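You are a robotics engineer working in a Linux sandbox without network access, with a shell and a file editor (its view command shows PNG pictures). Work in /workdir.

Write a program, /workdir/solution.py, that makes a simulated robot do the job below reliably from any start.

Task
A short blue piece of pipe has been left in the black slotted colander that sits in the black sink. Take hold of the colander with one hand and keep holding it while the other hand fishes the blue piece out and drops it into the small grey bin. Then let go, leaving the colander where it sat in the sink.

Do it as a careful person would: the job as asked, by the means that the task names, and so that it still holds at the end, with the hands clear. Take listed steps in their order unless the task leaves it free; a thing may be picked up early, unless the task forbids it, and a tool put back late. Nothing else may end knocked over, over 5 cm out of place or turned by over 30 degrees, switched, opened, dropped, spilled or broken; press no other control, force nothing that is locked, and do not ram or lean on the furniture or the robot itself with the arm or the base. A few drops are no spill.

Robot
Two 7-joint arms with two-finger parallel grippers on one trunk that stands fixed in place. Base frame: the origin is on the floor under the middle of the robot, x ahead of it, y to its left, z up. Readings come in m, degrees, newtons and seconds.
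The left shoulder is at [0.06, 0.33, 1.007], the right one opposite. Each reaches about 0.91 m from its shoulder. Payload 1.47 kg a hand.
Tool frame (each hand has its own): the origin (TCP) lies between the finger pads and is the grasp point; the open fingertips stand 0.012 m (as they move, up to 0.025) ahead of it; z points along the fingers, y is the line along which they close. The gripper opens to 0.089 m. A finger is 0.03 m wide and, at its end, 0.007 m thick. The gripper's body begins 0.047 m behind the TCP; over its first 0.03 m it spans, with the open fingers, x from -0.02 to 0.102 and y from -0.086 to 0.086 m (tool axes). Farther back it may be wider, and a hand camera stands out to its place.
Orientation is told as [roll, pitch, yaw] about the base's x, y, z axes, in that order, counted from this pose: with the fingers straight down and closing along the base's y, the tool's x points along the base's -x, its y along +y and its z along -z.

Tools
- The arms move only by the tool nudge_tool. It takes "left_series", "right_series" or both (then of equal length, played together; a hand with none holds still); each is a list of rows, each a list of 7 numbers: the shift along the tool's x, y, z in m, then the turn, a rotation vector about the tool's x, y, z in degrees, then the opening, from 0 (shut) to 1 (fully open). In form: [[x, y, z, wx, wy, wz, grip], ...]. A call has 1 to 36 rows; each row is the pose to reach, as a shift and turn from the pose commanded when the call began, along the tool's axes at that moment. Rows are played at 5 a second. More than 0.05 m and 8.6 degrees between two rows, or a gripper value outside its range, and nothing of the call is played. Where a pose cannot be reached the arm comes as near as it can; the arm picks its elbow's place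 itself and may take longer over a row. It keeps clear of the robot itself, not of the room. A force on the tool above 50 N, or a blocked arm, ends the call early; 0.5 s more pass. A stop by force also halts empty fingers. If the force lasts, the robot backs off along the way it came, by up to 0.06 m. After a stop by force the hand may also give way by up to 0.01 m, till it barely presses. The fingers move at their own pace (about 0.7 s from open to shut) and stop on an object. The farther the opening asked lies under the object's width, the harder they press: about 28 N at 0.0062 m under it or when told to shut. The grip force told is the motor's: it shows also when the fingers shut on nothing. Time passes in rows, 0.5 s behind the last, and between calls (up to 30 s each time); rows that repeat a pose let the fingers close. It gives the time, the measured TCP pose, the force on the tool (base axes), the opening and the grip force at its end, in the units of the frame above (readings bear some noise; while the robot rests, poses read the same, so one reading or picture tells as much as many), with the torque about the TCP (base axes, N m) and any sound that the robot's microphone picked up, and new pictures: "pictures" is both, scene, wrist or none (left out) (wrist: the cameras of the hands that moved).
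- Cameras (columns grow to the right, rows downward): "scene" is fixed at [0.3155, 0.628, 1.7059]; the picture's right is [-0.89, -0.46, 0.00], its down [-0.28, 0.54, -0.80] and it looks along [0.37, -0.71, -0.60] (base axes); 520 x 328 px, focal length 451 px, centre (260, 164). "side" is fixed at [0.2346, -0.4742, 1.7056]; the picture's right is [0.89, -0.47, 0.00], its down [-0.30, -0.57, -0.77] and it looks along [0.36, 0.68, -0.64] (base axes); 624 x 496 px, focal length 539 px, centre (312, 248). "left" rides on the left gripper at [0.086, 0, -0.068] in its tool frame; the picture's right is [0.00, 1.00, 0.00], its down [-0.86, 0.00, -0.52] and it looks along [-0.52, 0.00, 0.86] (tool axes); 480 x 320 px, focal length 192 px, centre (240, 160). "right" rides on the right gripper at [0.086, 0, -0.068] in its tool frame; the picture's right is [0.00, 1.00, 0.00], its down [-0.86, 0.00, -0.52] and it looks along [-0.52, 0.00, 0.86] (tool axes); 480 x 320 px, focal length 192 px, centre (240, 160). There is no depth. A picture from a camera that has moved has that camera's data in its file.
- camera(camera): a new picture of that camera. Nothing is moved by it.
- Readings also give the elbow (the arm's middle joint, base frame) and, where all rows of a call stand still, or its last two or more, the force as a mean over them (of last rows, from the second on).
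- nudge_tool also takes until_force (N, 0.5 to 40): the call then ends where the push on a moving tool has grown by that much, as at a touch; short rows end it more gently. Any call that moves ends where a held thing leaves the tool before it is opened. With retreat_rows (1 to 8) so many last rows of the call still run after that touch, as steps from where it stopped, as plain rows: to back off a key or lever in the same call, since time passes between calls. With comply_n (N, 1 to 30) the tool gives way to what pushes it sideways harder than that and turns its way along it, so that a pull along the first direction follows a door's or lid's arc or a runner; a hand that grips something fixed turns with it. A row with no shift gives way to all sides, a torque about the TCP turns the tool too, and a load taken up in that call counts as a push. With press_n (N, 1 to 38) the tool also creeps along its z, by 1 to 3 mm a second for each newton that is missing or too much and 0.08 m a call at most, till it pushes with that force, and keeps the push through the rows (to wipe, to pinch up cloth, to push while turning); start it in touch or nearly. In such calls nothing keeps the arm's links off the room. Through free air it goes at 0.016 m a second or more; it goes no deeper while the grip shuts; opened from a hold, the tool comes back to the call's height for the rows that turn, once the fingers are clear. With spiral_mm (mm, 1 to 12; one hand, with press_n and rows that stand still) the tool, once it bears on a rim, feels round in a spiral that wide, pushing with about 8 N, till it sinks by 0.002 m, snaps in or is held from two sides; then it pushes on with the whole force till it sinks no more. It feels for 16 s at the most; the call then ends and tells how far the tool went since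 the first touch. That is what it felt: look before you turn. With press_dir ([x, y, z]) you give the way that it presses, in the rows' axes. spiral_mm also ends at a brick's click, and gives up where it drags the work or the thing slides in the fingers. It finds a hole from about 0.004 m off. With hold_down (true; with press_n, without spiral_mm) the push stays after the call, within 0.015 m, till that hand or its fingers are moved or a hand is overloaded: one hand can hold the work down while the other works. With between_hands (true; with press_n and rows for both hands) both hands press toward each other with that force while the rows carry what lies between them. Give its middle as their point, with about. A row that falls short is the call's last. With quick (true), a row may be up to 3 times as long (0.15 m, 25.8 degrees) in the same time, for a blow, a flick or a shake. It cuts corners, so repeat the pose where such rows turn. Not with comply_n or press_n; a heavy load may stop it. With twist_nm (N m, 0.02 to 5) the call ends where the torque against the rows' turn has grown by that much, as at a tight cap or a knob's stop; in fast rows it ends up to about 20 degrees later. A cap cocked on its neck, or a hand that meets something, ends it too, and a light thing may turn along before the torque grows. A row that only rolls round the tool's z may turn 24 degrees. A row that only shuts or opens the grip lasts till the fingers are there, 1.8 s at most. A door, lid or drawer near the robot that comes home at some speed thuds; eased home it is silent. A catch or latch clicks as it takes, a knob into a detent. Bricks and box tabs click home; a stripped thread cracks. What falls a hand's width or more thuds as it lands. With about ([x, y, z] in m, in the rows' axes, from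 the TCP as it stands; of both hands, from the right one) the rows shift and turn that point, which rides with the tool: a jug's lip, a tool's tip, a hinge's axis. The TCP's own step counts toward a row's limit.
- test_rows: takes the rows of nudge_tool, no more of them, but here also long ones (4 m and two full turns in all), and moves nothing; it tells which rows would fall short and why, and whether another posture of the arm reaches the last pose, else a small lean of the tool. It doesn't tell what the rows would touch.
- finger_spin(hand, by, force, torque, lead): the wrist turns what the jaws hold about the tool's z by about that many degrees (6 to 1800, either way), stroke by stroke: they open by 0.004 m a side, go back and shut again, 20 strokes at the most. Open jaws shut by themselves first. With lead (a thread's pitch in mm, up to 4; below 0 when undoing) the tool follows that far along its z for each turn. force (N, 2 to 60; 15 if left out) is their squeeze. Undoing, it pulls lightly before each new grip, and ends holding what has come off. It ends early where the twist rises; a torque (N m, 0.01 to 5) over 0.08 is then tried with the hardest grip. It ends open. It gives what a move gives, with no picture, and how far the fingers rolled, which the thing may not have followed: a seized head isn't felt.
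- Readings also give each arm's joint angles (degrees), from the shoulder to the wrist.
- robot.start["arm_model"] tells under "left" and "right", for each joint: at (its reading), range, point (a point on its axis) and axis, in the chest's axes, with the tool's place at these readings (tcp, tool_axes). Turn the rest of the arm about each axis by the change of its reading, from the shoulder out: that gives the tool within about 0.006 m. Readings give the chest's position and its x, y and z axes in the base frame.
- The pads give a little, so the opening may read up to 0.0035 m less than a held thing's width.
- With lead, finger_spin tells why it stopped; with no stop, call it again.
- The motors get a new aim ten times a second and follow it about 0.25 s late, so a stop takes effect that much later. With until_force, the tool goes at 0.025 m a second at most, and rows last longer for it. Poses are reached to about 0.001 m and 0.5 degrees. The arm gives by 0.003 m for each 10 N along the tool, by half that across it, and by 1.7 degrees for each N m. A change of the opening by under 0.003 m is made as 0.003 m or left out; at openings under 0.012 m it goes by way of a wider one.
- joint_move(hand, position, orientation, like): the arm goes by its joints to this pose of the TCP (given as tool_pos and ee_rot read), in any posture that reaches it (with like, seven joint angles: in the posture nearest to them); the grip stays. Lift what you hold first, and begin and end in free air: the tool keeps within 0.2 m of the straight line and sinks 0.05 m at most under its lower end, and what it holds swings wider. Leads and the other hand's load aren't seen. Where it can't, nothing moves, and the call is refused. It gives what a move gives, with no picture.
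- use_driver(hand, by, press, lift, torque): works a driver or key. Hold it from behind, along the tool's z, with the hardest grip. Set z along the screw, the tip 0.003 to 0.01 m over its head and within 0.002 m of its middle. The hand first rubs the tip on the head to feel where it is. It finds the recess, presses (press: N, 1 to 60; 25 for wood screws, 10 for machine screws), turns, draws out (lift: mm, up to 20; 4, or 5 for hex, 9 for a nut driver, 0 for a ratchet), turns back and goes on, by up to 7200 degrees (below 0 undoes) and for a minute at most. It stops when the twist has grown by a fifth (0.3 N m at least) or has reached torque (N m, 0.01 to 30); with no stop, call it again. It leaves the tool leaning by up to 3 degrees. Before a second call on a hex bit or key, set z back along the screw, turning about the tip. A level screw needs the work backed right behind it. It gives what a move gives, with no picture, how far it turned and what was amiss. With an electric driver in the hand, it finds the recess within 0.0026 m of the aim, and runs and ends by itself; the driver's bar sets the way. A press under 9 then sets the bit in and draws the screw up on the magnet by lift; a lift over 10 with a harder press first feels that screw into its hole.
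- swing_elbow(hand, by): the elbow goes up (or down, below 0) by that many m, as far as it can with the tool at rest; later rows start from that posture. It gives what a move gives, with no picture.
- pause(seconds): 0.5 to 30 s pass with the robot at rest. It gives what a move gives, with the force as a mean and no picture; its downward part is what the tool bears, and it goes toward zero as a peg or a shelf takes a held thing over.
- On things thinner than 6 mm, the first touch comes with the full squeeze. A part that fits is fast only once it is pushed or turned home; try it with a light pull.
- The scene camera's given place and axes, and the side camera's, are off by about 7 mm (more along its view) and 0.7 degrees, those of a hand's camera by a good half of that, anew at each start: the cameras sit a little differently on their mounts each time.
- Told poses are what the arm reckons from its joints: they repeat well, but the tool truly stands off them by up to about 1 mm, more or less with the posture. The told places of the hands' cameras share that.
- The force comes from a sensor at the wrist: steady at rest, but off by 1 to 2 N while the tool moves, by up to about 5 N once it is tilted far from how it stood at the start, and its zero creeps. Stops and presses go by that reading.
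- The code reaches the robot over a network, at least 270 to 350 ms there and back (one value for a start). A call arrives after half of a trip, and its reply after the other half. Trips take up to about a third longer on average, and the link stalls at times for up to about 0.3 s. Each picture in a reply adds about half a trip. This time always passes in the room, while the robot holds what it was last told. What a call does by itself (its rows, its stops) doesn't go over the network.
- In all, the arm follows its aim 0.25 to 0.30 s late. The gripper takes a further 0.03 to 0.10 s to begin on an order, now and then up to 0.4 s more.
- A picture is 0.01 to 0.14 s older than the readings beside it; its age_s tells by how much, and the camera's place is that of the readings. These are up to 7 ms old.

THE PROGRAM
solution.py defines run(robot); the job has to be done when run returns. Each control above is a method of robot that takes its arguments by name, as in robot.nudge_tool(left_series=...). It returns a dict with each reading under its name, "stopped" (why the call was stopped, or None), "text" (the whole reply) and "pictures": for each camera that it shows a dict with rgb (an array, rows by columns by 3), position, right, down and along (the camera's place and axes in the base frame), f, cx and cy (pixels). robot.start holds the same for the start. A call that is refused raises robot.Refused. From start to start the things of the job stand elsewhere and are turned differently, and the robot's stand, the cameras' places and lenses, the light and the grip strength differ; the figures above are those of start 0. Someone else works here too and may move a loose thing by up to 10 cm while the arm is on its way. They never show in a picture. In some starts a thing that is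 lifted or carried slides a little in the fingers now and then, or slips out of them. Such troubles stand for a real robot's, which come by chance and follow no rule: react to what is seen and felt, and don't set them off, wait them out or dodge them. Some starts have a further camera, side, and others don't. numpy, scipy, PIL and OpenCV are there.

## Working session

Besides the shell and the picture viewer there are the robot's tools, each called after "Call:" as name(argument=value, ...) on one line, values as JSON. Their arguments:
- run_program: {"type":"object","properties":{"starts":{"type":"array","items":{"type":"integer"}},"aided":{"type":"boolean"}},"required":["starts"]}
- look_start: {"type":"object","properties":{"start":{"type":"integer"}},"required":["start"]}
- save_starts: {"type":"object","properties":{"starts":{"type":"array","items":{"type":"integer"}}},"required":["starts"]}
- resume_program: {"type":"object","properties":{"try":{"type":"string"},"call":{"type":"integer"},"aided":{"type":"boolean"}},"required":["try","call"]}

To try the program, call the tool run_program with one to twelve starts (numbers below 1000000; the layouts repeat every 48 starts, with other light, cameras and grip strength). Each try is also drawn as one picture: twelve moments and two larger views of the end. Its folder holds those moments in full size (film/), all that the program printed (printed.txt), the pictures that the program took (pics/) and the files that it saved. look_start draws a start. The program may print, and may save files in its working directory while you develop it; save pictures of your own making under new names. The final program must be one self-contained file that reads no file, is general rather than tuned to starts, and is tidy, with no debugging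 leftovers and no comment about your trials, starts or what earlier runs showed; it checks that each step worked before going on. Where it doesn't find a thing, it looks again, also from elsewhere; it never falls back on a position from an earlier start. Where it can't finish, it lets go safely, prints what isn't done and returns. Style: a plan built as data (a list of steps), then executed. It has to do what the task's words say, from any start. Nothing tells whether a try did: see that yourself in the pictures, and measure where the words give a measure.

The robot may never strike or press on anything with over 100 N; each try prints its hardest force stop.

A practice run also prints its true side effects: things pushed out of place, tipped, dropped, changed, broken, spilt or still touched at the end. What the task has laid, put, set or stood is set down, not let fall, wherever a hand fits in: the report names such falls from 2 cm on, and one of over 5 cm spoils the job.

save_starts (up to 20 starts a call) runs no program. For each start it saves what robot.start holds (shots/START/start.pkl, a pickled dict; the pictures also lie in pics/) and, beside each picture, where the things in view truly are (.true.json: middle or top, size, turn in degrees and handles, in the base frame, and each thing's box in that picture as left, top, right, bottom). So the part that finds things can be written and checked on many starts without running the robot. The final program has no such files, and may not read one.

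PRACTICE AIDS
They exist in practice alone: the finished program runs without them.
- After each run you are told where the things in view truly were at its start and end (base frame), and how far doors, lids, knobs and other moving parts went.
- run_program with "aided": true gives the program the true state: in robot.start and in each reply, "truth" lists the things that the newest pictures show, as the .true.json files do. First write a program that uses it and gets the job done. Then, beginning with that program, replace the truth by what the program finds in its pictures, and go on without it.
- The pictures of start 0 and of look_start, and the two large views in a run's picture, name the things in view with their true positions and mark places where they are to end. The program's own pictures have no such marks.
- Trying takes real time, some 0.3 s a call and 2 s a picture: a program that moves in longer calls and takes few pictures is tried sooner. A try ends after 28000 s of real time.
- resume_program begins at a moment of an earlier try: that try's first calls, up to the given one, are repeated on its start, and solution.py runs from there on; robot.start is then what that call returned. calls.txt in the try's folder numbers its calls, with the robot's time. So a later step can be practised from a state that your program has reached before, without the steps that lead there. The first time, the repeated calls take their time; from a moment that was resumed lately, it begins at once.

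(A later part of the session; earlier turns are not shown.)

```bash
cd /workdir && cat src/p2.py
```

```text
# -------------------------------------------------------------------------------- vision

BALL_SPOKES = grid(*[(-1, 1)] * 3).T * 0.75
FIXED_CAMERA_WEIGHT, LEAST_SIGHT = 0.6, 0.15

# Edges of an open finger that the hand's own camera sees, in the tool frame.
FINGER_EDGES = np.array([
    [(-0.0147, 0.0444, 0.008), (-0.0147, 0.0444, -0.024)],
    [(0.0146, 0.0444, 0.007), (0.0146, 0.0444, -0.024)],
    [(-0.012, 0.0444, 0.010), (0.012, 0.0444, 0.010)],
    [(-0.012, 0.0444, -0.0266), (0.012, 0.0444, -0.0266)],
    [(0.016, 0.0512, 0.009), (0.016, 0.0514, -0.007)],
    [(0.016, 0.0521, -0.008), (0.016, 0.0521, -0.028)],
    [(0.016, 0.0464, 0.007), (0.016, 0.0464, -0.027)],
    [(0.016, 0.046, 0.0094), (0.016, 0.051, 0.0094)]])
FINGER_SCREW, SCREW_RADIUS = np.array([0.013, 0.0555, -0.0339]), 0.0045


class View:
    """One picture with its camera, and maps of its edges and colours."""

    def __init__(self, picture, weight=1.0):
        self.position = np.array(picture["position"], float)
        self.axes = np.array([picture["right"], picture["down"], picture["along"]], float)
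        self.focal, self.middle = picture["f"], np.array([picture["cx"], picture["cy"]]) - 0.5
        self.weight = weight
        colours = cv2.GaussianBlur(np.log(picture["rgb"].astype(np.float32) + 12), (0, 0), 0.8)
        smooth = cv2.GaussianBlur(picture["rgb"].astype(np.float32), (0, 0), 0.8) + OFF
        self.blue = np.maximum(np.log(smooth[..., 2] / smooth[..., :2].mean(2)) - NEU, 0)
        self.seen = np.ones(self.blue.shape, np.float32)
        light, warmth = colours.mean(2), colours[..., 0] - colours[..., 2]
        light -= np.percentile(light, 85)
        wood = (warmth / max(np.percentile(warmth, 85), 0.45) - 0.35) / 0.3
        self.tones = np.dstack([wood, (-0.9 - light) / 0.4, (light + 0.6) / 0.4]).clip(0, 1).astype(np.float32)
        slope = cv2.Sobel(colours, -1, 1, 0) + 1j * cv2.Sobel(colours, -1, 0, 1)
        squared = (slope ** 2).sum(2)
        tensor = np.dstack([squared.real, squared.imag, (np.abs(slope) ** 2).sum(2)])
        tensor = cv2.GaussianBlur(tensor.astype(np.float32), (0, 0), 0.8)
        grain = 6 * np.median(tensor[..., 2])
        self.edges = tensor[..., :2] / (tensor[..., 2:] + grain)

    def project(self, points):
        """Pixels of the points; those behind the camera fall outside the picture."""
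        seen = (points - self.position) @ self.axes.T
        pixels = self.middle + self.focal * seen[..., :2] / np.maximum(seen[..., 2:], 0.01)
        return np.where(seen[..., 2:] > 0.01, pixels, -1e4)

    def on_level(self, pixels, z):
        """Where the pixels' rays come down to a height (the camera's place if it is lower)."""
        ways = (pixels - self.middle) / self.focal @ self.axes[:2] + self.axes[2]
        return self.position + ways * min(z - self.position[2], 0) / np.minimum(ways[..., 2:], -1e-6)

    def through(self, outline, frame):
        """A mask of the pixels whose rays pass through an outline."""
        pixels = np.dstack(np.indices(self.seen.shape)[::-1])
        return outline.outside(local(frame, self.on_level(pixels, outline.z))) < 0

    def silhouette(self, points):
        """A mask of the convex body that the points span."""
        mask = np.zeros(self.seen.shape, np.uint8)
        pixels = self.project(points)
        pixels = pixels[np.abs(pixels).max(1) < 5e3]
        if len(pixels) > 2:
            hull = cv2.convexHull(np.round(pixels * 16).astype(np.int32))
            cv2.fillConvexPoly(mask, hull, 1, cv2.LINE_8, 4)
        return mask > 0

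    def hide(self, centres, radii):
        """Leaves out the part of the picture that these balls, taken as one body, cover."""
        points = centres[:, None] + radii[:, None, None] * BALL_SPOKES
        self.seen[self.silhouette(points.reshape(-1, 3))] = 0

    def sample(self, image, points):
        """Values of a map at points that come as rows and columns; 0 out of the picture."""
        pixels = self.project(points).astype(np.float32)
        return cv2.remap(image, pixels[..., 0], pixels[..., 1], cv2.INTER_LINEAR)

    def sight(self, points, sink=None):
        """How much this view counts for each point: 0 where an arm or the sink hides it."""
        away = self.position - points
        share = self.sample(self.seen, points) * self.weight * (0.4 / np.linalg.norm(away, axis=-1))
        if sink is not None:
            for outline, z in ((SINK_FLANGE, SINK_FLANGE.z), (SINK_BODY, SINK_FLOOR)):
                crossing = points + away * np.clip((z - points[..., 2:]) / away[..., 2:], 0, 1)
                share[(outline.outside(local(sink, crossing)) < 0) & (self.position[2] > z)] = 0
        return share

    def edge_fit(self, points, tangents):
        """Up to 1 where an edge runs along the tangent, down to -1 where one runs across."""
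        step = (self.project(points + 0.001 * tangents) - self.project(points)) @ (1, 1j)
        edges = self.sample(self.edges, points) @ (1, 1j)
        return -(edges * np.conj(step) ** 2).real / (np.abs(step) ** 2 + 1e-9)


def mount_error(picture, tool):
    """How far a hand's camera sits off its told place (tool axes), seen from the open fingers."""
    shares = np.linspace(0, 1, 12)[:, None, None]
    spans = FINGER_EDGES[:, 1] - FINGER_EDGES[:, 0]
    spokes = turn(X, np.arange(0, 360, 10)) @ Y
    points = np.vstack([*(FINGER_EDGES[:, 0] + shares * spans), FINGER_SCREW + SCREW_RADIUS * spokes])
    tangents = np.vstack([np.tile(spans / np.linalg.norm(spans, axis=1)[:, None], (12, 1)),
                          np.cross(X, spokes)])
    points, tangents = (np.vstack([a, a * (1, -1, 1)]) for a in (points, tangents))
    view, best = View(picture), np.zeros(3)
    for span, count in ((0.012, 21), (0.0012, 7)):
        errors = best + grid(*[np.linspace(-span, span, count)] * 3).T
        fit = view.edge_fit(place(tool, points - errors[:, None]), tangents @ tool[:3, :3].T)
        best = errors[fit.mean(1).argmax()]
    return best


@dataclass(frozen=True)
class Look:
    """How an open, rectangular thing appears. Each cue is an outline, the first of them its top,
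    with what an edge, wood, darkness and brightness count for along it. The thing is sought on
    a grid of the given cell size."""
    cues: tuple
    cell: float


SINK_LOOK = Look(((SINK_FLANGE, 1.0, 0, 0, 0), (SINK_MOUTH, 1.0, 0, 0, 0),
                  (SINK_FLANGE.grown(-0.015), 0, -0.8, 0, 0), (SINK_FLANGE.grown(-0.06), 0, -0.7, 0, 0),
                  (SINK_FLANGE.grown(0.02), 0, 0.7, 0, 0)), 0.01)
COLANDER_LOOK = Look(((COLANDER_RIM.grown(0.0017), 1.0, 0, 0, 0), (COLANDER_RIM.grown(-0.0017), 1.0, 0, 0, 0),
                      (COLANDER_RIM.grown(-0.012), 0, -1.0, 0, -0.5)), 0.004)
BIN_LOOK = Look(((BIN_RIM.grown(0.001), 1.0, 0, 0, 0), (BIN_RIM.grown(-0.0015), 1.0, -0.3, -0.3, 0),
                 (BIN_RIM.grown(-0.007), 0, -0.9, 0, 0), (BIN_RIM.grown(-0.032), 0, -0.6, -0.6, 0),
                 (BIN_RIM.grown(0.008), 0, 0.45, 0, 0), (BIN_FOOT.grown(-0.008), 0, -0.6, 0, 0),
                 (BIN_FOOT.grown(0.010), 0, 0.35, 0, 0)), 0.004)


def top_view(views, points, sink):
    """Edges (two maps), wood, darkness and brightness that the views show on a level grid."""
    maps, cover = 0, LEAST_SIGHT
    for view in views:
        sight = view.sight(points, sink)
        edges = view.sample(view.edges, points) @ (1, 1j)
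        normal = np.exp(0.5j * np.angle(edges))
        pixels = view.project(points) @ (1, 1j)
        level = sum(unit * (np.gradient(pixels, axis=axis) * np.conj(normal)).real
                    for unit, axis in ((1, 1), (1j, 0)))
        edges = -np.abs(edges) * np.exp(2j * np.angle(level))
        maps = maps + sight[..., None] * np.dstack([edges.real, edges.imag, view.sample(view.tones, points)])
        cover = cover + sight[..., None]
    return (maps / cover).astype(np.float32)


def search(views, look, frame, half_x, half_y, yaws, sink):
    """For each yaw, the scores and poses of the likeliest places in a rectangle round a frame."""
    top, cell = look.cues[0][0], look.cell
    pad = int((np.hypot(top.half_x, top.half_y) + 0.03) / cell)

    def level_grid(columns, rows):
        x, y = np.meshgrid(np.arange(-columns, columns + 1), np.arange(-rows, rows + 1))
        return np.dstack([x * cell, y * cell, np.full(x.shape, top.z)])

    area = level_grid(int(half_x / cell) + pad, int(half_y / cell) + pad)
    maps, patch = top_view(views, place(frame, area), sink), level_grid(pad, pad)
    for yaw in yaws:
        own, template = patch @ turn(Z, yaw), 0
        lengthwise = np.abs(own[..., 1]) - top.half_y > np.abs(own[..., 0]) - top.half_x
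        course = np.where(lengthwise, 1, -1) * np.exp(2j * np.radians(yaw))
        for outline, edge, *tones in (cue for cue in look.cues if cue[0].z == top.z):
            line = np.exp(-(outline.outside(own) / cell) ** 2)[..., None]
            worth = np.dstack([edge * course.real, edge * course.imag, np.ones(own.shape) * tones])
            template = template + worth * line / line.sum()
        template = template.astype(np.float32)
        scores = sum(cv2.matchTemplate(maps[..., i], template[..., i], cv2.TM_CCORR) for i in range(5))
        for _ in range(2):
            row, column = np.unravel_index(scores.argmax(), scores.shape)
            yield scores[row, column], frame @ flat_pose(*area[row + pad, column + pad, :2], yaw)
            cv2.circle(scores, (int(column), int(row)), 4, -9.0, -1)


def refine(views, look, frame, sink):
    """The nearby pose that fits the views best, and its score."""
    samples = [outline.samples(look.cell) for outline, *_ in look.cues]
    points, tangents = (np.vstack(a)[None] for a in zip(*samples))
    worth = np.vstack([np.tile(cue[1:], (len(own), 1)) / len(own) for cue, (own, _) in zip(look.cues, samples)])
    sights = np.array([view.sight(place(frame, points), sink) for view in views])
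    sights /= sights.sum(0) + LEAST_SIGHT

    def moved(step):
        return frame @ flat_pose(*step[:2] * look.cell / 2, step[2])

    def misfit(step):
        trial = moved(step)
        spots, ways = place(trial, points), tangents @ trial[:3, :3].T
        return -sum((np.dstack([view.edge_fit(spots, ways), view.sample(view.tones, spots)])
                     * worth * sight[..., None]).sum() for view, sight in zip(views, sights))

    start = min(grid(*[(-1.5, 0, 1.5)] * 3).T, key=misfit)
    result = minimize(misfit, start, method="Nelder-Mead",
                      options={"initial_simplex": start + 0.7 * np.eye(4, 3), "xatol": 0.1, "fatol": 0.005})
    return moved(result.x), -result.fun


def locate(views, look, frame, half_x, half_y, yaws, last_seen=None, sink=None):
    """The pose of a thing near a frame, and how well the views bear it out."""
    guesses = [] if last_seen is None else [last_seen]
    for _, guess in sorted(search(views, look, frame, half_x, half_y, yaws, sink), key=lambda found: -found[0]):
        apart = (gap(guess, other) for other in guesses)
        if len(guesses) < 5 and all(shift > 2 * look.cell or 8 < angle < 172 for shift, angle in apart):
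            guesses.append(guess)
    fits = [refine(views, look, guess, sink) for guess in guesses]
    best = max(fits, key=lambda fit: fit[1])
    LAST[:] = [0, [max([f[1] for f in fits if gap(f[0], best[0])[0] > 0.008 or 5 < gap(f[0], best[0])[1] < 175], default=0)]]
    return best


LAST = []


PIPE_HULL = np.vstack([end * PIPE_LENGTH / 2 * X + PIPE_RADIUS * turn(X, np.arange(0, 360, 20)) @ Y
                       for end in (-1, 1)])


def blue_spots(view, area, height):
    """Up to two spots on a surface that look bluer than their surroundings."""
    radius = int(view.focal * PIPE_RADIUS / max(view.position[2] - height, 0.1)) + 1
    contrast = cv2.blur(view.blue, (radius + 1,) * 2) - cv2.blur(view.blue, (8 * radius + 1,) * 2)
    contrast *= view.seen * area
    for _ in range(2):
        _, peak, _, pixel = cv2.minMaxLoc(contrast)
        if peak > 0.13:
            yield view.on_level(np.array(pixel), height + PIPE_RADIUS) - PIPE_RADIUS * Z
        cv2.circle(contrast, pixel, 4 * radius, 0, -1)


def share_in_sight(view, area, pipe):
    """How much of the pipe falls within an area of the picture and is not hidden by an arm."""
    points = np.vstack([PIPE_HULL * (share, 0.7, 0.7) for share in (0.25, 0.75)])
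    return view.sample(view.seen * area, place(pipe, points)[None]).mean()


def fit_pipe(view, area, spot):
    """The pose of the pipe (x along it), lying or standing near a spot on a floor, that covers
    the blue in an area of the picture best, and how well the two overlap."""
    zoom = 3
    reach = int(view.focal * PIPE_LENGTH / np.linalg.norm(spot - view.position)) + 8
    middle, size = view.project(spot + PIPE_RADIUS * Z), (2 * reach * zoom,) * 2
    to_crop = np.c_[zoom * np.eye(2), zoom * (reach - middle)]
    seen = cv2.warpAffine(view.seen * area, to_crop, size)
    blue = cv2.warpAffine(view.blue, to_crop, size)
    blue -= np.percentile(blue[seen > 0], PCT)
    nearby_peak = np.maximum(cv2.dilate(blue, np.ones((DIL * zoom,) * 2, np.uint8)), FLO)
    blue = np.clip(4 * blue / nearby_peak - 1.2, 0, 1) * seen

    def posed(step, upright):
        return pose(spot + (*0.002 * step[:2], PIPE_LENGTH / 2 if upright else PIPE_RADIUS),
                    turn(Y, -90) if upright else turn(Z, 10 * step[2]))

    def misfit(step, upright):
        pixels = (view.project(place(posed(step, upright), PIPE_HULL)) - middle + reach) * zoom
        body = np.zeros(size, np.uint8)
        cv2.fillConvexPoly(body, cv2.convexHull(np.round(pixels * 16).astype(np.int32)), 1, cv2.LINE_8, 4)
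        shared = (blue * body).sum()
        return -shared / (blue.sum() + (seen * body).sum() - shared + 1)

    fits = []
    for upright, turns in ((False, np.arange(0, 18, 1.5)), (True, (0,))):
        start = min(grid((-5, 0, 5), (-5, 0, 5), turns).T, key=lambda step: misfit(step, upright))
        result = minimize(misfit, start, args=(upright,), method="Nelder-Mead",
                          options={"initial_simplex": start + 1.5 * np.eye(4, 3), "xatol": 0.05, "fatol": 0.002})
        fits.append((posed(result.x, upright), -result.fun - 0.1 * upright))
    found, overlap = max(fits, key=lambda fit: fit[1])
    return found, overlap * min(share_in_sight(view, area, found) / 0.9, 1.0)


PCT, DIL, FLO, OFF, NEU = eval(__import__('os').environ.get('PP', '60,5,.35,6,.05'))
```

```bash
cd /workdir && cat src/p3.py
```

```text
# ---------------------------------------------------------------------- grasps and paths

HOLD_OPENING, HOLD_DEPTH, HOLD_RISE = 0.028, 0.012, 0.045
DEEP_RISE, SHALLOW_RISE, PICK_GAP = 0.150, 0.085, 0.0025
LEAST_MARGIN = 0.2


class Room:
    """Where the sink, the colander and the bin were last seen."""

    def __init__(self):
        self.sink = self.colander = self.bin = None

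    @property
    def colander_middle(self):
        return self.colander[:3, 3] + COLANDER_FLOOR * Z

    @property
    def bin_middle(self):
        return self.bin[:3, 3] + BIN_FLOOR * Z

    def distance(self, points, floors=True):
        """How far the points are from the nearest thing. The back of the sink and of the
        bench, where other things stand, counts as solid."""
        z, own = points[..., 2], local(self.sink, points)
        mouth, body = SINK_MOUTH.outside(own), SINK_BODY.outside(own)
        colander = COLANDER_RIM.outside(local(self.colander, points))
        parts = [
            prism(np.maximum(SINK_FLANGE.outside(own), -mouth), z, SINK_FLANGE.z - 0.012, SINK_FLANGE.z),
            prism(np.maximum(body, -mouth), z, BENCH_TOP, SINK_BODY.z),
            prism(np.abs(colander) - WALL / 2, z, SINK_FLOOR, COLANDER_RIM.z),
            prism(np.abs(BIN_RIM.outside(local(self.bin, points))) - WALL / 2, z, BENCH_TOP, BIN_RIM.z),
            prism(np.maximum(own[..., 1] + 0.085, np.maximum(mouth, -colander)), z, SINK_FLOOR, 1.165),
            prism(own[..., 1] - 0.06, z, BENCH_TOP, 1.03),
            np.minimum(own[..., 0] - SIDE_WALL - SIDE_WALL_SKEW * own[..., 1], CABINET - own[..., 0]),
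            np.minimum(np.hypot(points[..., 0], points[..., 1]) - TRUNK_RADIUS, z - STAND_TOP)]
        if floors:
            parts += [prism(body, z, BENCH_TOP, COLANDER_FLOOR),
                      prism(BENCH.outside(own), z, 0.0, BENCH_TOP)]
        return np.minimum.reduce(parts)

    def surfaces(self, view):
        """By name, the surfaces on which the pipe could lie: each one's height and the area of
        the picture that shows it. Outlines without a name stand for outer walls, which hide."""
        outlines = (
            ("colander", COLANDER_FLOOR, COLANDER_RIM, self.colander),
            (None, None, replace(COLANDER_RIM, z=COLANDER_FLOOR), self.colander),
            ("sink", SINK_FLOOR, SINK_MOUTH, self.sink),
            ("flange", SINK_FLANGE.z, SINK_FLANGE, self.sink),
            (None, None, replace(SINK_BODY, z=SINK_FLOOR), self.sink),
            ("bin", BIN_FLOOR, BIN_RIM, self.bin),
            (None, None, BIN_FOOT, self.bin),
            (None, None, BENCH, self.sink @ flat_pose(0, 0.06 - BENCH.half_y, 0)),
            ("bench", BENCH_TOP, BENCH, self.sink))
        surfaces, covered = {}, np.zeros(view.seen.shape, bool)
        for name, height, outline, frame in outlines:
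            area = view.through(outline, frame) & ~covered
            covered |= area
            if name:
                surfaces[name] = height, area
        return surfaces


@dataclass
class Options:
    """Ways to do one thing with a hand: the free pose where each straight approach begins,
    its goal, the jaws' opening on the way, and a cost."""
    entry: np.ndarray
    goal: np.ndarray
    opening: np.ndarray
    cost: np.ndarray

    def __len__(self):
        return len(self.cost)

    def __getitem__(self, index):
        return Options(self.entry[index], self.goal[index], self.opening[index], self.cost[index])

    @staticmethod
    def from_above(goals, rise, opening, cost):
        return Options(shifted(goals, np.multiply.outer(rise, Z)), goals, np.full(len(goals), opening),
                       np.zeros(len(goals)) + cost)

    @staticmethod
    def join(parts):
        return Options(*(np.concatenate([getattr(part, name) for part in parts])
                         for name in ("entry", "goal", "opening", "cost")))


def worry(margins):
    """The cost of a margin, told as a share of the margin that is wanted."""
    return np.exp(-4 * np.maximum(margins, -1)) + np.maximum(-margins, 0) * 100


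def lowest(rotations, balls):
    """How far under the TCP the balls reach at these orientations (below 0)."""
    return (rotations[:, 2] @ balls[:, :3].T - balls[:, 3]).min(1)


def ways_to_hold(colander):
    """Pinches of the colander's walls, with the hand leaning along the wall."""
    parts = []
    for side in (0, 90, 180, 270):
        half, depth = np.roll((COLANDER_RIM.half_x, COLANDER_RIM.half_y), side // 90)
        along, lean, flip = grid(np.linspace(-1, 1, 9) * (half - 0.04), range(-65, 66, 5), (0, 180))
        rotations = turn(Y, lean) @ turn(Z, flip) @ FINGERS_DOWN
        tips = np.outer(along, X) + (0, depth, COLANDER_RIM.z - HOLD_DEPTH)
        goals = colander @ flat_pose(0, 0, side) @ pose(tips - tip_ahead(WALL) * rotations[..., 2], rotations)
        parts.append(Options.from_above(goals, HOLD_RISE, HOLD_OPENING, 0.0))
    return Options.join(parts)


def ways_to_pick(pipe):
    """Grips on the pipe, whose frame has x along it: across it, or by its ends."""
    upright = abs(pipe[2, 0]) > 0.7
    floor = pipe[2, 3] - (PIPE_LENGTH / 2 if upright else PIPE_RADIUS)
    rise = DEEP_RISE if abs(floor - COLANDER_FLOOR) < 0.02 else SHALLOW_RISE
    across = np.add.outer((0, 180), (-24, -12, 0, 12, 24)).ravel()
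    by_ends = np.add.outer((90, 270), (-8, 0, 8)).ravel()
    if upright:
        grips = [(2 * PIPE_RADIUS, 0.042, range(0, 360, 15), (-10, 0, 10), 0.0)]
    else:
        grips = [(2 * PIPE_RADIUS, 0.042, across, (-14, -7, 0, 7, 14), 0.0),
                 (2 * PIPE_RADIUS, 0.032, (-8, 0, 8, 172, 180, 188), (-20, -14, -7, 0, 7, 14, 20), 0.25),
                 (PIPE_LENGTH, 0.064, by_ends, (-5, 0, 5), 0.05),
                 (PIPE_LENGTH, 0.056, (90, 270), (-10, -5, 0, 5, 10), 0.3)]
    parts = []
    for width, opening, yaws, rolls, cost in grips:
        yaw, lean, roll, offset = grid(yaws, range(-54, 55, 6), rolls, (-0.012, -0.006, 0, 0.006, 0.012))
        rotations = turn(Z, yaw_of(pipe) + yaw) @ turn(Y, lean) @ turn(X, roll) @ FINGERS_DOWN
        under = lowest(rotations, np.vstack([hand_balls(width), hand_balls(opening)]))
        middle = pipe[:3, 3] - offset[:, None] * rotations[..., 0]
        ahead = np.maximum((middle[:, 2] + under - floor - PICK_GAP) / rotations[:, 2, 2],
                           tip_ahead(width) - 0.014)
        goals = pose(middle - ahead[:, None] * rotations[..., 2], rotations)
        skew = 0 if upright else np.abs((yaw + 45) % 90 - 45)
        cost += (worry((tip_ahead(width) - ahead + 0.001) / 0.007) + (skew / 70) ** 2
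                 + (roll / 70) ** 2 + (offset / 0.015) ** 4)
        parts.append(Options.from_above(goals, rise, opening, cost))
    return Options.join(parts)


def ways_to_rake(pipe, stroke):
    """Places for the shut fingertips from which a level stroke takes the pipe along: behind it
    or, for a stroke along its length, also on top of it."""
    way = stroke / np.linalg.norm(stroke)
    low, top = COLANDER_FLOOR + 0.006, COLANDER_FLOOR + 2 * PIPE_RADIUS - 0.004
    if abs(way @ pipe[:3, 0]) > 0.7:
        spots = ((PIPE_LENGTH / 2 + 0.01, low, 0.0), (0.012, top, 0.1), (0.0, top, 0.15), (-0.01, top, 0.3))
    else:
        spots = ((PIPE_RADIUS + 0.01, low, 0.0), (PIPE_RADIUS + 0.003, low, 0.3))
    toward, lean, twist = grid(range(0, 360, 10), range(10, 61, 10), range(0, 360, 30))
    rotations, hand = leaning(toward, lean, twist), hand_balls(0.0)
    undersides = hand[:, :3] @ rotations.swapaxes(1, 2) - np.outer(hand[:, 3], Z)
    shares = np.exp(-undersides[..., 2:] / 0.002)
    touch = (undersides * shares).sum(1) / shares.sum(1)
    return Options.join([
        Options.from_above(pose(np.r_[pipe[:2, 3], height] - behind * way - touch, rotations),
                           DEEP_RISE, 0.0, cost + (lean / 200) ** 2)
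        for behind, height, cost in spots])


def pipe_balls(pipe):
    centres = place(pipe, np.outer((-1, 0, 1), X) * (PIPE_LENGTH / 2 - 0.007))
    return np.c_[centres, np.full(3, PIPE_RADIUS + 0.002)]


def leaning(toward, lean, twist):
    """Orientations with the fingers down, the wrist tipped toward a compass direction."""
    return turn(Z, toward) @ turn(Y, lean) @ turn(Z, twist) @ FINGERS_DOWN


def ways_to_drop(spot, rise, held, opening):
    """Poses that have the pipe (held: its pose in the tool frame) just over a spot on a floor."""
    toward, lean, twist, height = grid(range(0, 360, 15), (10, 20, 30, 40, 50), range(0, 360, 30),
                                       (0.005, 0.014, 0.024))
    rotations = leaning(toward, lean, twist)
    under = lowest(rotations, np.vstack([hand_balls(opening), pipe_balls(held)]))
    positions = spot - rotations @ held[:3, 3]
    positions[:, 2] = spot[2] + height - under
    fall = positions[:, 2] + lowest(rotations, pipe_balls(held)) - spot[2]
    return Options.from_above(pose(positions, rotations), rise - height, opening,
                              (fall / 0.035) ** 2 + (lean / 200) ** 2)


def ways_to_see(room, target, distance, opening):
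    """Poses from which the hand's camera looks down on a point, with nothing in between."""
    toward, slope, twist, off_centre = grid(range(0, 360, 30), (4, 14, 26), range(0, 360, 20), (0, 14, 28))
    sight = leaning(toward, slope, twist)
    rotations = sight @ turn(Y, CAMERA_LEAN - off_centre)
    eyes = target - distance * sight[..., 2]
    goals = pose(eyes - rotations @ CAMERA_AT, rotations)
    line = target + np.linspace(0.15, 1, 18)[:, None] * (eyes - target)[:, None]
    cost = (worry(room.distance(line, floors=False).min(1) / 0.02) + worry(room.distance(goals[:, :3, 3]) / 0.1)
            + (slope / 60) ** 2 + (off_centre / 100) ** 2)
    return Options.from_above(goals, 0.0, opening, cost)


def curves(first, last, long_way, bends, shares):
    """Smooth paths between two poses. The tool's z swings the short way and the tool twists
    about it, the short or the long way; three sine waves (bends) are laid over that."""
    axis = np.cross(first[:3, 2], last[..., :3, 2])
    angle = np.arccos(np.clip(last[..., :3, 2] @ first[:3, 2], -1, 1))
    swing = axis / np.sinc(angle / np.pi)[..., None]
    rest = (from_rotvec(swing) @ first[:3, :3]).swapaxes(-1, -2) @ last[..., :3, :3]
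    twist = np.degrees(np.arctan2(rest[..., 1, 0], rest[..., 0, 0]))
    twist = twist - np.copysign(360, twist) * long_way
    waves = np.sin(np.pi * np.outer(shares, (1, 2, 3))) @ bends
    positions = first[:3, 3] + shares[:, None] * (last[..., None, :3, 3] - first[:3, 3]) + waves[..., :3]
    rotations = (from_rotvec(waves[..., 3:]) @ from_rotvec(shares[:, None] * swing[..., None, :])
                 @ first[:3, :3] @ turn(Z, twist[..., None] * shares))
    return pose(positions, rotations)


class Planner:
    """Chooses among options and finds paths for one arm, clear of the room and of the other arm."""

    def __init__(self, room, arm, other=None, load=None):
        self.room, self.arm = room, arm
        self.other = other and other.balls(other.joints, hand_balls(other.width))
        self.load = np.zeros((0, 4)) if load is None else pipe_balls(load)
        self.random = np.random.default_rng(0)

    def hand(self, opening):
        return np.vstack([self.load, hand_balls(opening)])

    def hand_margin(self, poses, opening, floors=False):
        """The hand's margin to the room; the fingers may come nearer than the palm."""
        hand = self.hand(opening)
        gaps = self.room.distance(place(poses, hand[:, :3]), floors) - hand[:, 3]
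        return (gaps / np.interp(hand[:, 2], (-0.2, -0.07, 0.0), (0.04, 0.022, 0.014))).min(-1)

    def arm_margins(self, joints, misses, opening):
        """Margins of the links to the room, of the arm to itself and to the other arm, of the
        joints, and of reach."""
        centres, radii = self.arm.balls(joints, self.hand(opening))
        links, lower = len(LINK_BALLS), np.flatnonzero(BELOW_WRIST)
        margins = [
            (self.room.distance(centres[..., 2:links, :]) - radii[2:links]).min(-1) / 0.07,
            spacing(centres[..., -2:, :], radii[-2:], centres[..., lower, :], radii[lower]) / 0.04,
            self.arm.spare_angle(joints) / 20, 2 - misses / 0.004]
        if self.other:
            margins.append(spacing(centres, radii, *self.other) / 0.06)
        return np.stack(margins, -1)

    def hand_margins(self, options, poses):
        """The least margin of each option's hand at its poses (the last axis before the pose)."""
        margins = np.zeros(poses.shape[:-3])
        for opening in np.unique(options.opening):
            chosen = options.opening == opening
            margins[chosen] = self.hand_margin(poses[chosen], opening).min(-1)
        return margins

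    def with_room_for(self, options, stroke):
        """The options whose hand is still clear and in reach after a stroke from the goal."""
        ends = shifted(options.goal, stroke)
        return options[(self.hand_margins(options, ends[:, None]) > LEAST_MARGIN) & (self.arm.spare_reach(ends) > 0)]

    def with_best_entries(self, options):
        """The options with each entry moved aside, and its wrist tipped toward the shoulder,
        as far as clearance and reach call for."""
        goals = options.goal[:, None]
        rise = options.entry[:, None, 2:3, 3] - goals[..., 2:3, 3]
        back = goals[..., :3, 2] / goals[..., 2:3, 2] - Z
        aside = np.vstack([np.zeros(3), turn(Z, np.arange(0, 360, 45)) @ X * 0.25])
        positions = goals[..., :3, 3] + rise * (Z + 0.5 * back + aside)
        axes = np.cross(Z, self.arm.shoulder - positions)
        axes /= np.linalg.norm(axes, axis=-1, keepdims=True)
        entries = pose(positions, goals[..., :3, :3])
        for _ in range(6):
            short = (self.arm.spare_reach(entries) < 0.015) & (rise[..., 0] > HOLD_RISE + 0.01)
            entries[short, :3, :3] = from_rotvec(np.radians(5) * axes[short]) @ entries[short, :3, :3]
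        gaps = self.hand_margins(options, between(entries, goals, np.linspace(0, 1, 9)))
        gaps[self.arm.spare_reach(entries) < 0.002] = 0
        costs = worry(gaps) + worry(self.arm.spare_reach(entries) / 0.008) + 0.3 * (aside ** 2).sum(1)
        best = np.arange(len(options)), costs.argmin(1)
        chosen = Options(entries[best], options.goal, options.opening, options.cost + costs[best])
        return chosen[gaps[best] > LEAST_MARGIN]

    def rank(self, options, keep=240):
        """The options that can be done, best first, with the arm's joints at entry and goal
        and whether the tool twists the long way to get there."""
        options = options[(self.arm.spare_reach(options.goal) > 0.002) & (options.cost < 1.0)]
        gaps = self.hand_margins(options, options.goal[:, None])
        order = np.argsort(options.cost + worry(gaps) + self.rough_cost(options))
        sweep = order[gaps[order] > LEAST_MARGIN][:keep]
        options = self.with_best_entries(options[sweep]) if len(sweep) else options[sweep]
        options, long_way = Options.join([options, options]), np.repeat((0, 1), len(options))
        if not len(options):
            return options, np.zeros((0, 2, 7)), long_way
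        paths = np.hstack([curves(self.arm.tool, options.entry, long_way, np.zeros((3, 6)), np.linspace(0, 1, 15)[1:]),
                           between(options.entry, options.goal, (0.5, 1.0))])
        joints, misses = (a[:, (-3, -1)] for a in self.arm.follow(paths))
        margins = self.arm_margins(joints, misses, options.opening.max()).min(1)
        options.cost = options.cost + worry(margins).sum(1) + 0.01 * np.abs(joints[:, 0] - self.arm.joints).sum(1)
        order = [i for i in np.argsort(options.cost) if margins[i].min() > LEAST_MARGIN]
        return options[order], joints[order], long_way[order]

    def rough_cost(self, options):
        """A quick guess at the arm's part of the cost: little reach to spare, the camera
        turned toward the shoulder, or the wrist near the other arm."""
        goals = options.goal
        outward = goals[:, :3, 3] - self.arm.shoulder
        facing = (goals[:, :3, 0] * outward).sum(1) / np.linalg.norm(outward, axis=1)
        cost = worry(self.arm.spare_reach(goals) / 0.015) + 0.3 * np.maximum(-facing, 0) ** 2
        if self.other:
            palm = PALM_BALLS[[0, 7, 11]]
            cost += worry(spacing(place(goals, palm[:, :3]), palm[:, 3], *self.other) / 0.08)
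        return cost

    def route(self, option, long_way):
        """A path to the option's entry from which its goal is in reach, or None. Paths are
        drawn at random, again and again round the best ones so far."""
        shares = np.linspace(0, 1, 31)
        approach = np.tile(between(option.entry, option.goal, (0.5, 1.0)), (80, 1, 1, 1))
        near_ends = np.clip(1.2 - 4 * np.minimum(shares, 1 - shares), 0, 1)
        leaving = np.clip(1.2 - 4 * np.r_[shares, 1, 1], 0, 1)[:, None]
        size = np.clip(gap(self.arm.tool, option.entry)[0], 0.1, 0.4)
        mean, spread = np.zeros((3, 6)), np.outer((1.0, 0.5, 0.25), (0.3 * size,) * 3 + (0.3,) * 3)
        best_cost, best_margin, best_bends = np.inf, 0.0, None
        for attempt in range(12):
            bends = mean + spread * self.random.standard_normal((len(approach), 3, 6))
            bends[0] = mean
            paths = curves(self.arm.tool, option.entry, long_way, bends, shares)
            joints, misses = self.arm.follow(np.hstack([paths, approach]))
            hand = self.hand_margin(paths, option.opening, floors=True) / (2.5 - 1.5 * near_ends)
            margins = np.dstack([self.arm_margins(joints, misses, option.opening), hand[:, [*range(31), -1, -1]]])
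            margins += leaving * np.maximum(0.5 - margins[:, :1], 0)
            costs = (worry(margins).mean(1).sum(1) + worry(margins.min(1)).sum(1)
                     + 0.2 * np.linalg.norm(np.diff(paths[..., :3, 3], axis=1), axis=2).sum(1)
                     + 0.02 * np.abs(np.diff(joints, axis=1)).sum((1, 2)))
            order = np.argsort(costs)
            if costs[order[0]] < best_cost:
                best_cost, best_margin, best_bends = costs[order[0]], margins[order[0]].min(), bends[order[0]]
                self.last = (best_cost, 0, best_margin, margins[order[0]].min(0), 0, margins[order[0]].argmin(0))
            if attempt >= 4 and best_margin > 0.7:
                break
            mean, spread = bends[order[:10]].mean(0), 0.6 * bends[order[:10]].std(0) + 0.3 * spread
        if best_margin < LEAST_MARGIN:
            return None
        return curves(self.arm.tool, option.entry, long_way, best_bends, np.linspace(0, 1, 401))
```

```bash
cd /workdir && cat src/p4.py
```

```text
# ------------------------------------------------------------------------------- the job

TRAVEL, CARRY, NEAR, CREEP, FEEL = 0.035, 0.025, 0.015, 0.005, 0.002
TURN_PER_ROW, ROWS_PER_CALL = 7.0, 24
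VIEW_OPENING = 0.064
SURE, LIKELY, FAINT = 0.62, 0.45, 0.2
AWKWARD_GRIP = 1.2

# Where both hands go, from where they stood at first, for another look at the room: shift, yaw.
LOOKOUTS = [((-0.04, 0.0, 0.03), 0), ((0.0, 0.0, 0.03), 30), ((0.0, 0.0, 0.03), -30), ((0.05, 0.0, 0.03), 0)]

# Spots that are looked over, in the sink's frame, when the pipe has got away.
HIDING_PLACES = [(0.13, 0.03, SINK_FLOOR), (-0.06, 0.13, SINK_FLOOR), (0.15, 0.26, BENCH_TOP),
                 (-0.2, 0.26, BENCH_TOP), (-0.06, -0.12, SINK_FLOOR)]


class Setback(Exception):
    """A step did not work."""


@dataclass
class Sighting:
    """The pipe's pose, how well that fits the picture, and what it lies on."""
    pose: np.ndarray
    fit: float
    on: str


def aligned(frame, earlier):
    """The frame, or the same turned half round if that is nearer to the earlier one."""
    if frame[:3, 0] @ earlier[:3, 0] < 0:
        return pose(frame[:3, 3], turn(Z, 180) @ frame[:3, :3])
    return frame


def near(frame, other, distance, degrees):
    shift, angle = gap(frame, other)
    return shift < distance and angle < degrees


def believable(found, score, least, last_seen):
    """A faint fit is enough where it only confirms the place at which the thing was last seen."""
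    return score > least or (score > FAINT and last_seen is not None and near(found, last_seen, 0.008, 4))


class Job:
    """The robot, what it knows of the room, and the steps of the job."""

    def __init__(self, robot):
        self.robot, self.room = robot, Room()
        self.arms = {side: Arm(side, robot.start) for side in ("left", "right")}
        pictures = robot.start["pictures"]
        self.mounts = {side: mount_error(pictures[side], arm.tool) for side, arm in self.arms.items()}
        self.fixed_cameras = [camera for camera in pictures if camera not in self.arms]
        self.first_poses = {arm: arm.tool for arm in self.arms.values()}
        self.lookouts = itertools.cycle(LOOKOUTS)
        self.fisher, self.holder = self.arms.values()
        self.exits = {}             # for a hand that is down among things, the way back out
        self.pipe = None            # the latest sighting of the pipe
        self.load = None            # the pipe's pose in the tool frame while it is held
        self.failed_grips = 0
        self.release_opening = None
        self.drop = None
        self.colander_sat = None

    # Moving

    def nudge(self, arm, rows, **stops):
        """Plays the rows with the arm's opening, and tells why they were stopped, if they were."""
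        rows = np.c_[rows, np.full(len(rows), min(arm.opening / FULL_OPENING, 1.0))]
        reply = self.robot.nudge_tool(**{f"{arm.side}_series": rows.tolist()}, **stops)
        for each in self.arms.values():
            each.read(reply)
        return reply["stopped"]

    def set_jaws(self, arm, opening):
        arm.opening = opening
        self.nudge(arm, np.zeros((2, 6)))

    def glide(self, arm, path, pace, **stops):
        """Follows a finely sampled path at a pace (m a row), starting and ending gently."""
        lengths = np.linalg.norm(np.diff(path[:, :3, 3], axis=0), axis=1)
        angles = np.linalg.norm(to_rotvec(path[:-1, :3, :3].swapaxes(1, 2) @ path[1:, :3, :3]), axis=1)
        progress = np.r_[0, np.cumsum(np.maximum(lengths / pace, np.degrees(angles) / TURN_PER_ROW))]
        marks = np.linspace(0, progress[-1], int(progress[-1] / ROWS_PER_CALL) + 2)
        for first, last in zip(marks, marks[1:]):
            count = np.arange(1, int(last - first) + 4)
            speeds = np.minimum(np.minimum(count, count[::-1]), 3)
            wanted = first + (last - first) * np.cumsum(speeds) / speeds.sum()
            indices = np.round(np.interp(wanted, progress, np.arange(len(path)))).astype(int)
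            steps = np.linalg.inv(arm.tool) @ path[indices]
            stopped = self.nudge(arm, np.c_[steps[:, :3, 3], np.degrees(to_rotvec(steps[:, :3, :3]))], **stops)
            if stopped:
                return stopped
        return None

    def straight(self, arm, goal, pace=NEAR, **stops):
        return self.glide(arm, between(arm.tool, goal, np.linspace(0, 1, 201)), pace, **stops)

    def reach_in(self, arm, entry, goal, force, pace=CREEP):
        """Feels the way down to a goal, and tells why it stopped short, if it did."""
        self.exits[arm] = entry
        return self.straight(arm, goal, pace, until_force=force)

    def back_out(self, arm, pace=NEAR):
        if arm in self.exits:
            stopped = self.straight(arm, self.exits[arm], pace)
            if stopped:
                raise Setback(f"the {arm.side} hand was stopped on its way up: {stopped}")
            del self.exits[arm]

    def planner(self, arm):
        other = next(each for each in self.arms.values() if each is not arm)
        return Planner(self.room, arm, other, self.load if arm is self.fisher else None)

    def travel(self, arm, options):
        """Takes the hand to the entry of the best option that a clear path leads to."""
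        self.back_out(arm)
        planner, loaded = self.planner(arm), arm is self.fisher and self.load is not None
        ranked, _, long_way = planner.rank(options)
        for i in (i for i in (0, 1, 2, 5, 12, 30) if i < len(ranked)):
            option = ranked[i]
            path = planner.route(option, long_way[i])
            if path is not None:
                break
        else:
            raise Setback(f"the {arm.side} hand has no clear way there")
        if not loaded and abs(arm.opening - option.opening) > 0.002:
            self.set_jaws(arm, option.opening)
        stopped = self.glide(arm, path, CARRY if loaded else TRAVEL)
        if stopped or not near(arm.tool, option.entry, 0.01, 5):
            raise Setback(f"the {arm.side} hand did not get there: {stopped or 'it fell short'}")
        return option

    def let_go(self, arm, opening, pace=NEAR):
        self.set_jaws(arm, opening)
        if arm is self.fisher:
            self.load = None
        self.back_out(arm, pace)

    # Looking

    def views(self, *cameras):
        """New pictures, with the parts that the arms cover left out."""
        views = []
        for camera in cameras:
            picture = self.robot.camera(camera=camera)["pictures"][camera]
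            view = View(picture, 1.0 if camera in self.arms else FIXED_CAMERA_WEIGHT)
            if camera in self.arms:
                view.position += self.arms[camera].tool[:3, :3] @ self.mounts[camera]
            for arm in self.arms.values():
                for balls in (finger_balls(arm.width, -1), finger_balls(arm.width, 1), PALM_BALLS[:10]):
                    view.hide(place(arm.tool, balls[:, :3]), balls[:, 3] + 0.002)
                centres, radii = arm.balls(arm.joints, PALM_BALLS[10:12])
                for i in range(len(centres) - 1):
                    view.hide(centres[i:i + 2], radii[i:i + 2])
            if self.load is not None:
                balls = pipe_balls(self.fisher.tool @ self.load)
                view.hide(balls[:, :3], balls[:, 3] + 0.003)
            views.append(view)
        return views

    def look_down_on(self, arm, target, distance, tried=()):
        """Brings a hand's camera over a point, away from the views already tried."""
        options = ways_to_see(self.room, target, distance, VIEW_OPENING)
        eyes = place(options.goal, CAMERA_AT[None])[:, 0]
        for earlier in tried:
            options.cost += 0.6 * np.exp(-((eyes - earlier.position) ** 2).sum(1) / 0.07 ** 2)
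        self.travel(arm, options)
        return self.views(arm.side)[0]

    def see_colander(self, views, least=SURE):
        room = self.room
        found, score = locate(views, COLANDER_LOOK, room.sink, 0.1, 0.07, range(-30, 31, 3), room.colander)
        self.note("colander", found, score)
        if not believable(found, score, least, room.colander):
            return False
        room.colander = found
        return True

    def see_bin(self, views):
        room = self.room
        found, score = locate(views, BIN_LOOK, room.sink @ flat_pose(0.04, 0.25, 0), 0.36, 0.12,
                              range(0, 180, 6), room.bin, room.sink)
        self.note("bin", found, score)
        found = found if room.bin is None else aligned(found, room.bin)
        if not believable(found, score, SURE, room.bin):
            return False
        room.bin = found
        return True

    def see_pipe(self, views, least=0.5):
        """Notes the best sighting of the pipe in the views, and tells whether there was one."""
        sightings = []
        for view in views:
            for name, (height, area) in self.room.surfaces(view).items():
                sightings += [Sighting(*fit_pipe(view, area, spot), name) for spot in blue_spots(view, area, height)]
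        best = max(sightings, key=lambda sighting: sighting.fit, default=None)
        if best:
            self.note("pipe", best.pose, best.fit, best.on)
        self.pipe = best if best and best.fit > least else None
        return self.pipe is not None

    def note(self, *what):
        pass

    # What is known

    def holds_colander(self):
        arm = self.holder
        return arm.opening == 0 and 0.0015 < arm.width < 0.009 and arm.squeeze > 5

    def holds_pipe(self):
        return self.fisher.opening == 0 and self.fisher.width > 0.012

    def pipe_in_bin(self):
        return self.pipe is not None and self.pipe.on == "bin"

    def pipe_taken(self):
        return self.holds_pipe() or self.pipe_in_bin()

    def check_both_grips(self):
        if not self.holds_pipe():
            raise Setback("the pipe slipped out of the fingers")
        if not self.holds_colander():
            raise Setback("the colander slipped out of the fingers")

    # Steps

    def find_things(self):
        views = self.views(*self.arms, *self.fixed_cameras)
        sink, score = locate(views, SINK_LOOK, flat_pose(0.65, 0, 0), 0.3, 0.5, range(0, 180, 4))
        self.note("sink", sink, score)
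        self.room.sink = sink if sink[:3, 1] @ sink[:3, 3] < 0 else sink @ flat_pose(0, 0, 180)
        if not (score > SURE and self.see_colander(views, LIKELY) and self.see_bin(views)):
            shift, yaw = next(self.lookouts)
            for arm, first in self.first_poses.items():
                self.straight(arm, pose(first[:3, 3] + shift, turn(Z, yaw) @ first[:3, :3]))
            raise Setback("they are not all in sight")
        self.fisher, self.holder = sorted(
            self.arms.values(), key=lambda arm: np.linalg.norm(arm.shoulder - self.room.colander_middle))

    def look_into_colander(self):
        tried = []
        for _ in range(3):
            tried.append(self.look_down_on(self.fisher, self.room.colander_middle, 0.30, tried))
            if self.see_colander(tried[-1:]) or (len(tried) > 1 and self.see_colander(tried, LIKELY)):
                return
        raise Setback("its rim is not in sight")

    def find_pipe(self):
        arm, room = self.fisher, self.room
        if arm.opening == 0:
            self.let_go(arm, 0.042 if arm in self.exits else VIEW_OPENING)
        self.back_out(arm)
        tried = self.views(arm.side)
        if self.see_pipe(tried):
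            return
        spots = [room.colander_middle, room.bin_middle, room.colander_middle, *place(room.sink, HIDING_PLACES)]
        if self.see_pipe(tried + self.views(self.holder.side, *self.fixed_cameras), least=0.2):
            spots.insert(0, self.pipe.pose[:3, 3])
        for spot in spots:
            try:
                tried.append(self.look_down_on(arm, spot, 0.30, tried))
            except Setback:
                continue
            if self.see_pipe(tried[-1:]):
                return
        raise Setback("it is nowhere in sight")

    def holds_that_leave_room(self):
        """Ways to hold the colander, each with the cost of fishing and dropping beside it."""
        room = self.room
        holds, hold_joints, _ = Planner(room, self.holder).rank(ways_to_hold(room.colander))
        holds, load, work = holds[:60], self.load, []
        if load is None:
            work.append(Planner(room, self.fisher).rank(ways_to_pick(self.pipe.pose)))
            load = pose(0.01 * Z, np.eye(3))
        work.append(Planner(room, self.fisher, load=load).rank(
            ways_to_drop(room.bin_middle, SHALLOW_RISE, load, 0.042)))
        holds.cost[:] = 0
        for options, joints, _ in work:
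            fisher = self.fisher.balls(joints[:100], hand_balls(VIEW_OPENING))
            for i in range(len(holds)):
                gaps = spacing(*fisher, *self.holder.balls(hold_joints[i, 1], hand_balls(WALL))).min(1)
                holds.cost[i] += (options.cost[:100] + worry(gaps / 0.06)).min(initial=2.0)
        holds.cost -= holds.cost.min(initial=np.inf)
        return holds

    def take_hold(self):
        arm, planned = self.holder, self.room.colander
        if arm.opening == 0:
            self.let_go(arm, HOLD_OPENING, CREEP)
        option = self.travel(arm, self.holds_that_leave_room())
        if not (self.see_colander(self.views(*self.arms), LIKELY) and near(planned, self.room.colander, 0.012, 5)):
            raise Setback("it is not where it was")
        correction = self.room.colander @ np.linalg.inv(planned)
        self.straight(arm, correction @ option.entry)
        if not self.reach_in(arm, correction @ option.entry, correction @ option.goal, force=7):
            self.set_jaws(arm, 0.0)
        if not self.holds_colander():
            self.let_go(arm, HOLD_OPENING, CREEP)
            raise Setback("the fingers missed its wall")
        self.colander_sat = self.room.colander

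    def pipe_lies_well(self):
        if self.pipe_taken() or self.pipe.on != "colander":
            return True
        grips = self.planner(self.fisher).rank(ways_to_pick(self.pipe.pose))[0]
        return grips.cost.min(initial=np.inf) < AWKWARD_GRIP / max(self.failed_grips, 1)

    def rake_pipe(self):
        """Strokes the pipe toward the colander's middle until it can be gripped."""
        arm = self.fisher
        for _ in range(3):
            ways = turn(Z, yaw_of(self.pipe.pose) + np.arange(0, 360, 90)) @ X
            lengths = np.minimum(ways @ (self.room.colander_middle - self.pipe.pose[:3, 3]), 0.055)
            for i in (i for i in (0, 2, 1, 3) if lengths[i] > 0.02):
                stroke = lengths[i] * ways[i]
                options = self.planner(arm).with_room_for(ways_to_rake(self.pipe.pose, stroke), stroke)
                if len(self.planner(arm).rank(options)[0]):
                    break
            else:
                return
            option = self.travel(arm, options)
            self.straight(arm, between(option.entry, option.goal, (0.8,))[0])
            if self.reach_in(arm, option.entry, option.goal, force=3, pace=FEEL) and i in (0, 2):
                stops = {"press_n": 5, "press_dir": (-arm.tool[2, :3]).tolist()}
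            else:
                stops = {"until_force": 6}
            self.straight(arm, shifted(arm.tool, stroke), CREEP, **stops)
            self.straight(arm, shifted(arm.tool, 0.02 * Z), CREEP)
            self.find_pipe()
            if self.pipe_lies_well():
                return

    def corrected(self, option, planned):
        """The entry and goal of a grip, moved to where the pipe is seen now. Where a wall hides
        it from the hand's camera, the last sighting stands."""
        view, last = self.views(self.fisher.side)[0], self.pipe
        if self.see_pipe([view]):
            self.pipe.pose = aligned(self.pipe.pose, planned)
        elif share_in_sight(view, self.room.surfaces(view)[last.on][1], last.pose) < 0.75:
            self.pipe = last
        if self.pipe is None or not near(planned, self.pipe.pose, 0.008, 12):
            raise Setback("it is not where it was")
        return self.pipe.pose @ np.linalg.inv(planned) @ np.array([option.entry, option.goal])

    def grip_pipe(self):
        arm, planned = self.fisher, self.pipe.pose
        self.failed_grips += 1
        option = self.travel(arm, ways_to_pick(planned))
        entry, goal = self.corrected(option, planned)
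        self.exits[arm] = entry
        self.straight(arm, between(entry, goal, (0.7,))[0])
        entry, goal = self.corrected(option, planned)
        self.reach_in(arm, entry, goal, force=6)
        self.set_jaws(arm, 0.0)
        if not self.holds_pipe():
            self.let_go(arm, option.opening)
            raise Setback("the fingers missed it")
        self.failed_grips = 0
        self.load, self.release_opening = np.linalg.inv(arm.tool) @ self.pipe.pose, option.opening

    def lift_pipe(self):
        self.check_both_grips()
        self.back_out(self.fisher)
        self.check_both_grips()

    def bin_still_at(self, planned, cameras):
        return self.see_bin(self.views(*cameras)) and near(planned, self.room.bin, 0.015, 10)

    def carry_pipe(self):
        arm, planned = self.fisher, self.room.bin
        option = self.travel(arm, ways_to_drop(self.room.bin_middle, SHALLOW_RISE, self.load, self.release_opening))
        self.check_both_grips()
        if not self.bin_still_at(planned, [arm.side, *self.fixed_cameras]):
            raise Setback("the bin is not where it was")
        self.drop = shifted(np.array([option.entry, option.goal]), self.room.bin[:3, 3] - planned[:3, 3])

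    def drop_pipe(self):
        arm = self.fisher
        self.reach_in(arm, *self.drop, force=6)
        self.check_both_grips()
        if not self.bin_still_at(self.room.bin, [arm.side]):
            raise Setback("the bin is not where it was")
        if arm.tool[2, 3] > self.drop[1, 2, 3] + 0.025:
            raise Setback("something is in the way")
        self.let_go(arm, self.release_opening)
        self.check_pipe_in_bin()

    def check_pipe_in_bin(self):
        self.see_pipe(self.views(self.fisher.side))
        if not self.pipe_in_bin():
            raise Setback("the pipe is not to be seen in the bin")

    def release_colander(self):
        self.let_go(self.holder, HOLD_OPENING, CREEP)

    def stand_clear(self):
        self.look_down_on(self.holder, self.room.colander_middle, 0.36)
        self.look_down_on(self.fisher, self.room.bin_middle, 0.30)

    def check_colander(self):
        seen = self.see_colander(self.views(self.holder.side), LIKELY)
        if not (seen and near(self.colander_sat, self.room.colander, 0.02, 10)):
            raise Setback("it is not seen where it sat")

    def give_up(self):
        """Lays the pipe back into the colander, if it is held, and frees both hands."""
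        arm = self.fisher
        with contextlib.suppress(Setback, self.robot.Refused):
            if self.holds_pipe():
                option = self.travel(arm, ways_to_drop(self.room.colander_middle, DEEP_RISE, self.load,
                                                       self.release_opening))
                self.reach_in(arm, option.entry, option.goal, force=6)
                self.let_go(arm, self.release_opening)
            self.back_out(arm)
        with contextlib.suppress(Setback, self.robot.Refused):
            self.release_colander()


@dataclass(frozen=True)
class Step:
    """What a step is for, the method that does it, the step to go back to if it fails, how
    often it may fail, and when it is not needed."""
    aim: str
    action: Callable
    back_to: Callable
    tries: int = 4
    unless: Callable = None


PLAN = [
    Step("find the sink, the colander and the bin", Job.find_things, Job.find_things, tries=5),
    Step("look into the colander", Job.look_into_colander, Job.look_into_colander, tries=2, unless=Job.pipe_taken),
    Step("find the pipe", Job.find_pipe, Job.find_pipe, tries=2, unless=Job.holds_pipe),
    Step("take hold of the colander", Job.take_hold, Job.look_into_colander, unless=Job.holds_colander),
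    Step("rake the pipe away from the walls", Job.rake_pipe, Job.find_pipe, unless=Job.pipe_lies_well),
    Step("grip the pipe", Job.grip_pipe, Job.find_pipe, tries=10, unless=Job.pipe_taken),
    Step("lift the pipe out", Job.lift_pipe, Job.find_pipe, tries=6, unless=Job.pipe_in_bin),
    Step("carry the pipe to the bin", Job.carry_pipe, Job.find_pipe, tries=8, unless=Job.pipe_in_bin),
    Step("drop the pipe into the bin", Job.drop_pipe, Job.find_pipe, tries=6, unless=Job.pipe_in_bin),
    Step("let go of the colander", Job.release_colander, Job.release_colander),
    Step("move the hands clear", Job.stand_clear, Job.stand_clear, tries=2),
    Step("confirm that the pipe is in the bin", Job.check_pipe_in_bin, Job.find_pipe, tries=2),
    Step("confirm that the colander is in its place", Job.check_colander, Job.stand_clear, tries=2),
]


def run(robot):
    job, failures, index = Job(robot), collections.Counter(), 0
    while index < len(PLAN):
        step = PLAN[index]
        try:
            if not (step.unless and step.unless(job)):
                step.action(job)
            index += 1
        except (Setback, robot.Refused) as trouble:
            print(f"Could not {step.aim}: {trouble}.")
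            failures[step] += 1
            if failures[step] == step.tries:
                job.give_up()
                print("Not done: " + "; ".join(step.aim for step in PLAN[index:]) + ".")
                return
            index = [step.action for step in PLAN].index(step.back_to)
    print("Done: the pipe is in the bin and the colander is where it sat.")
```

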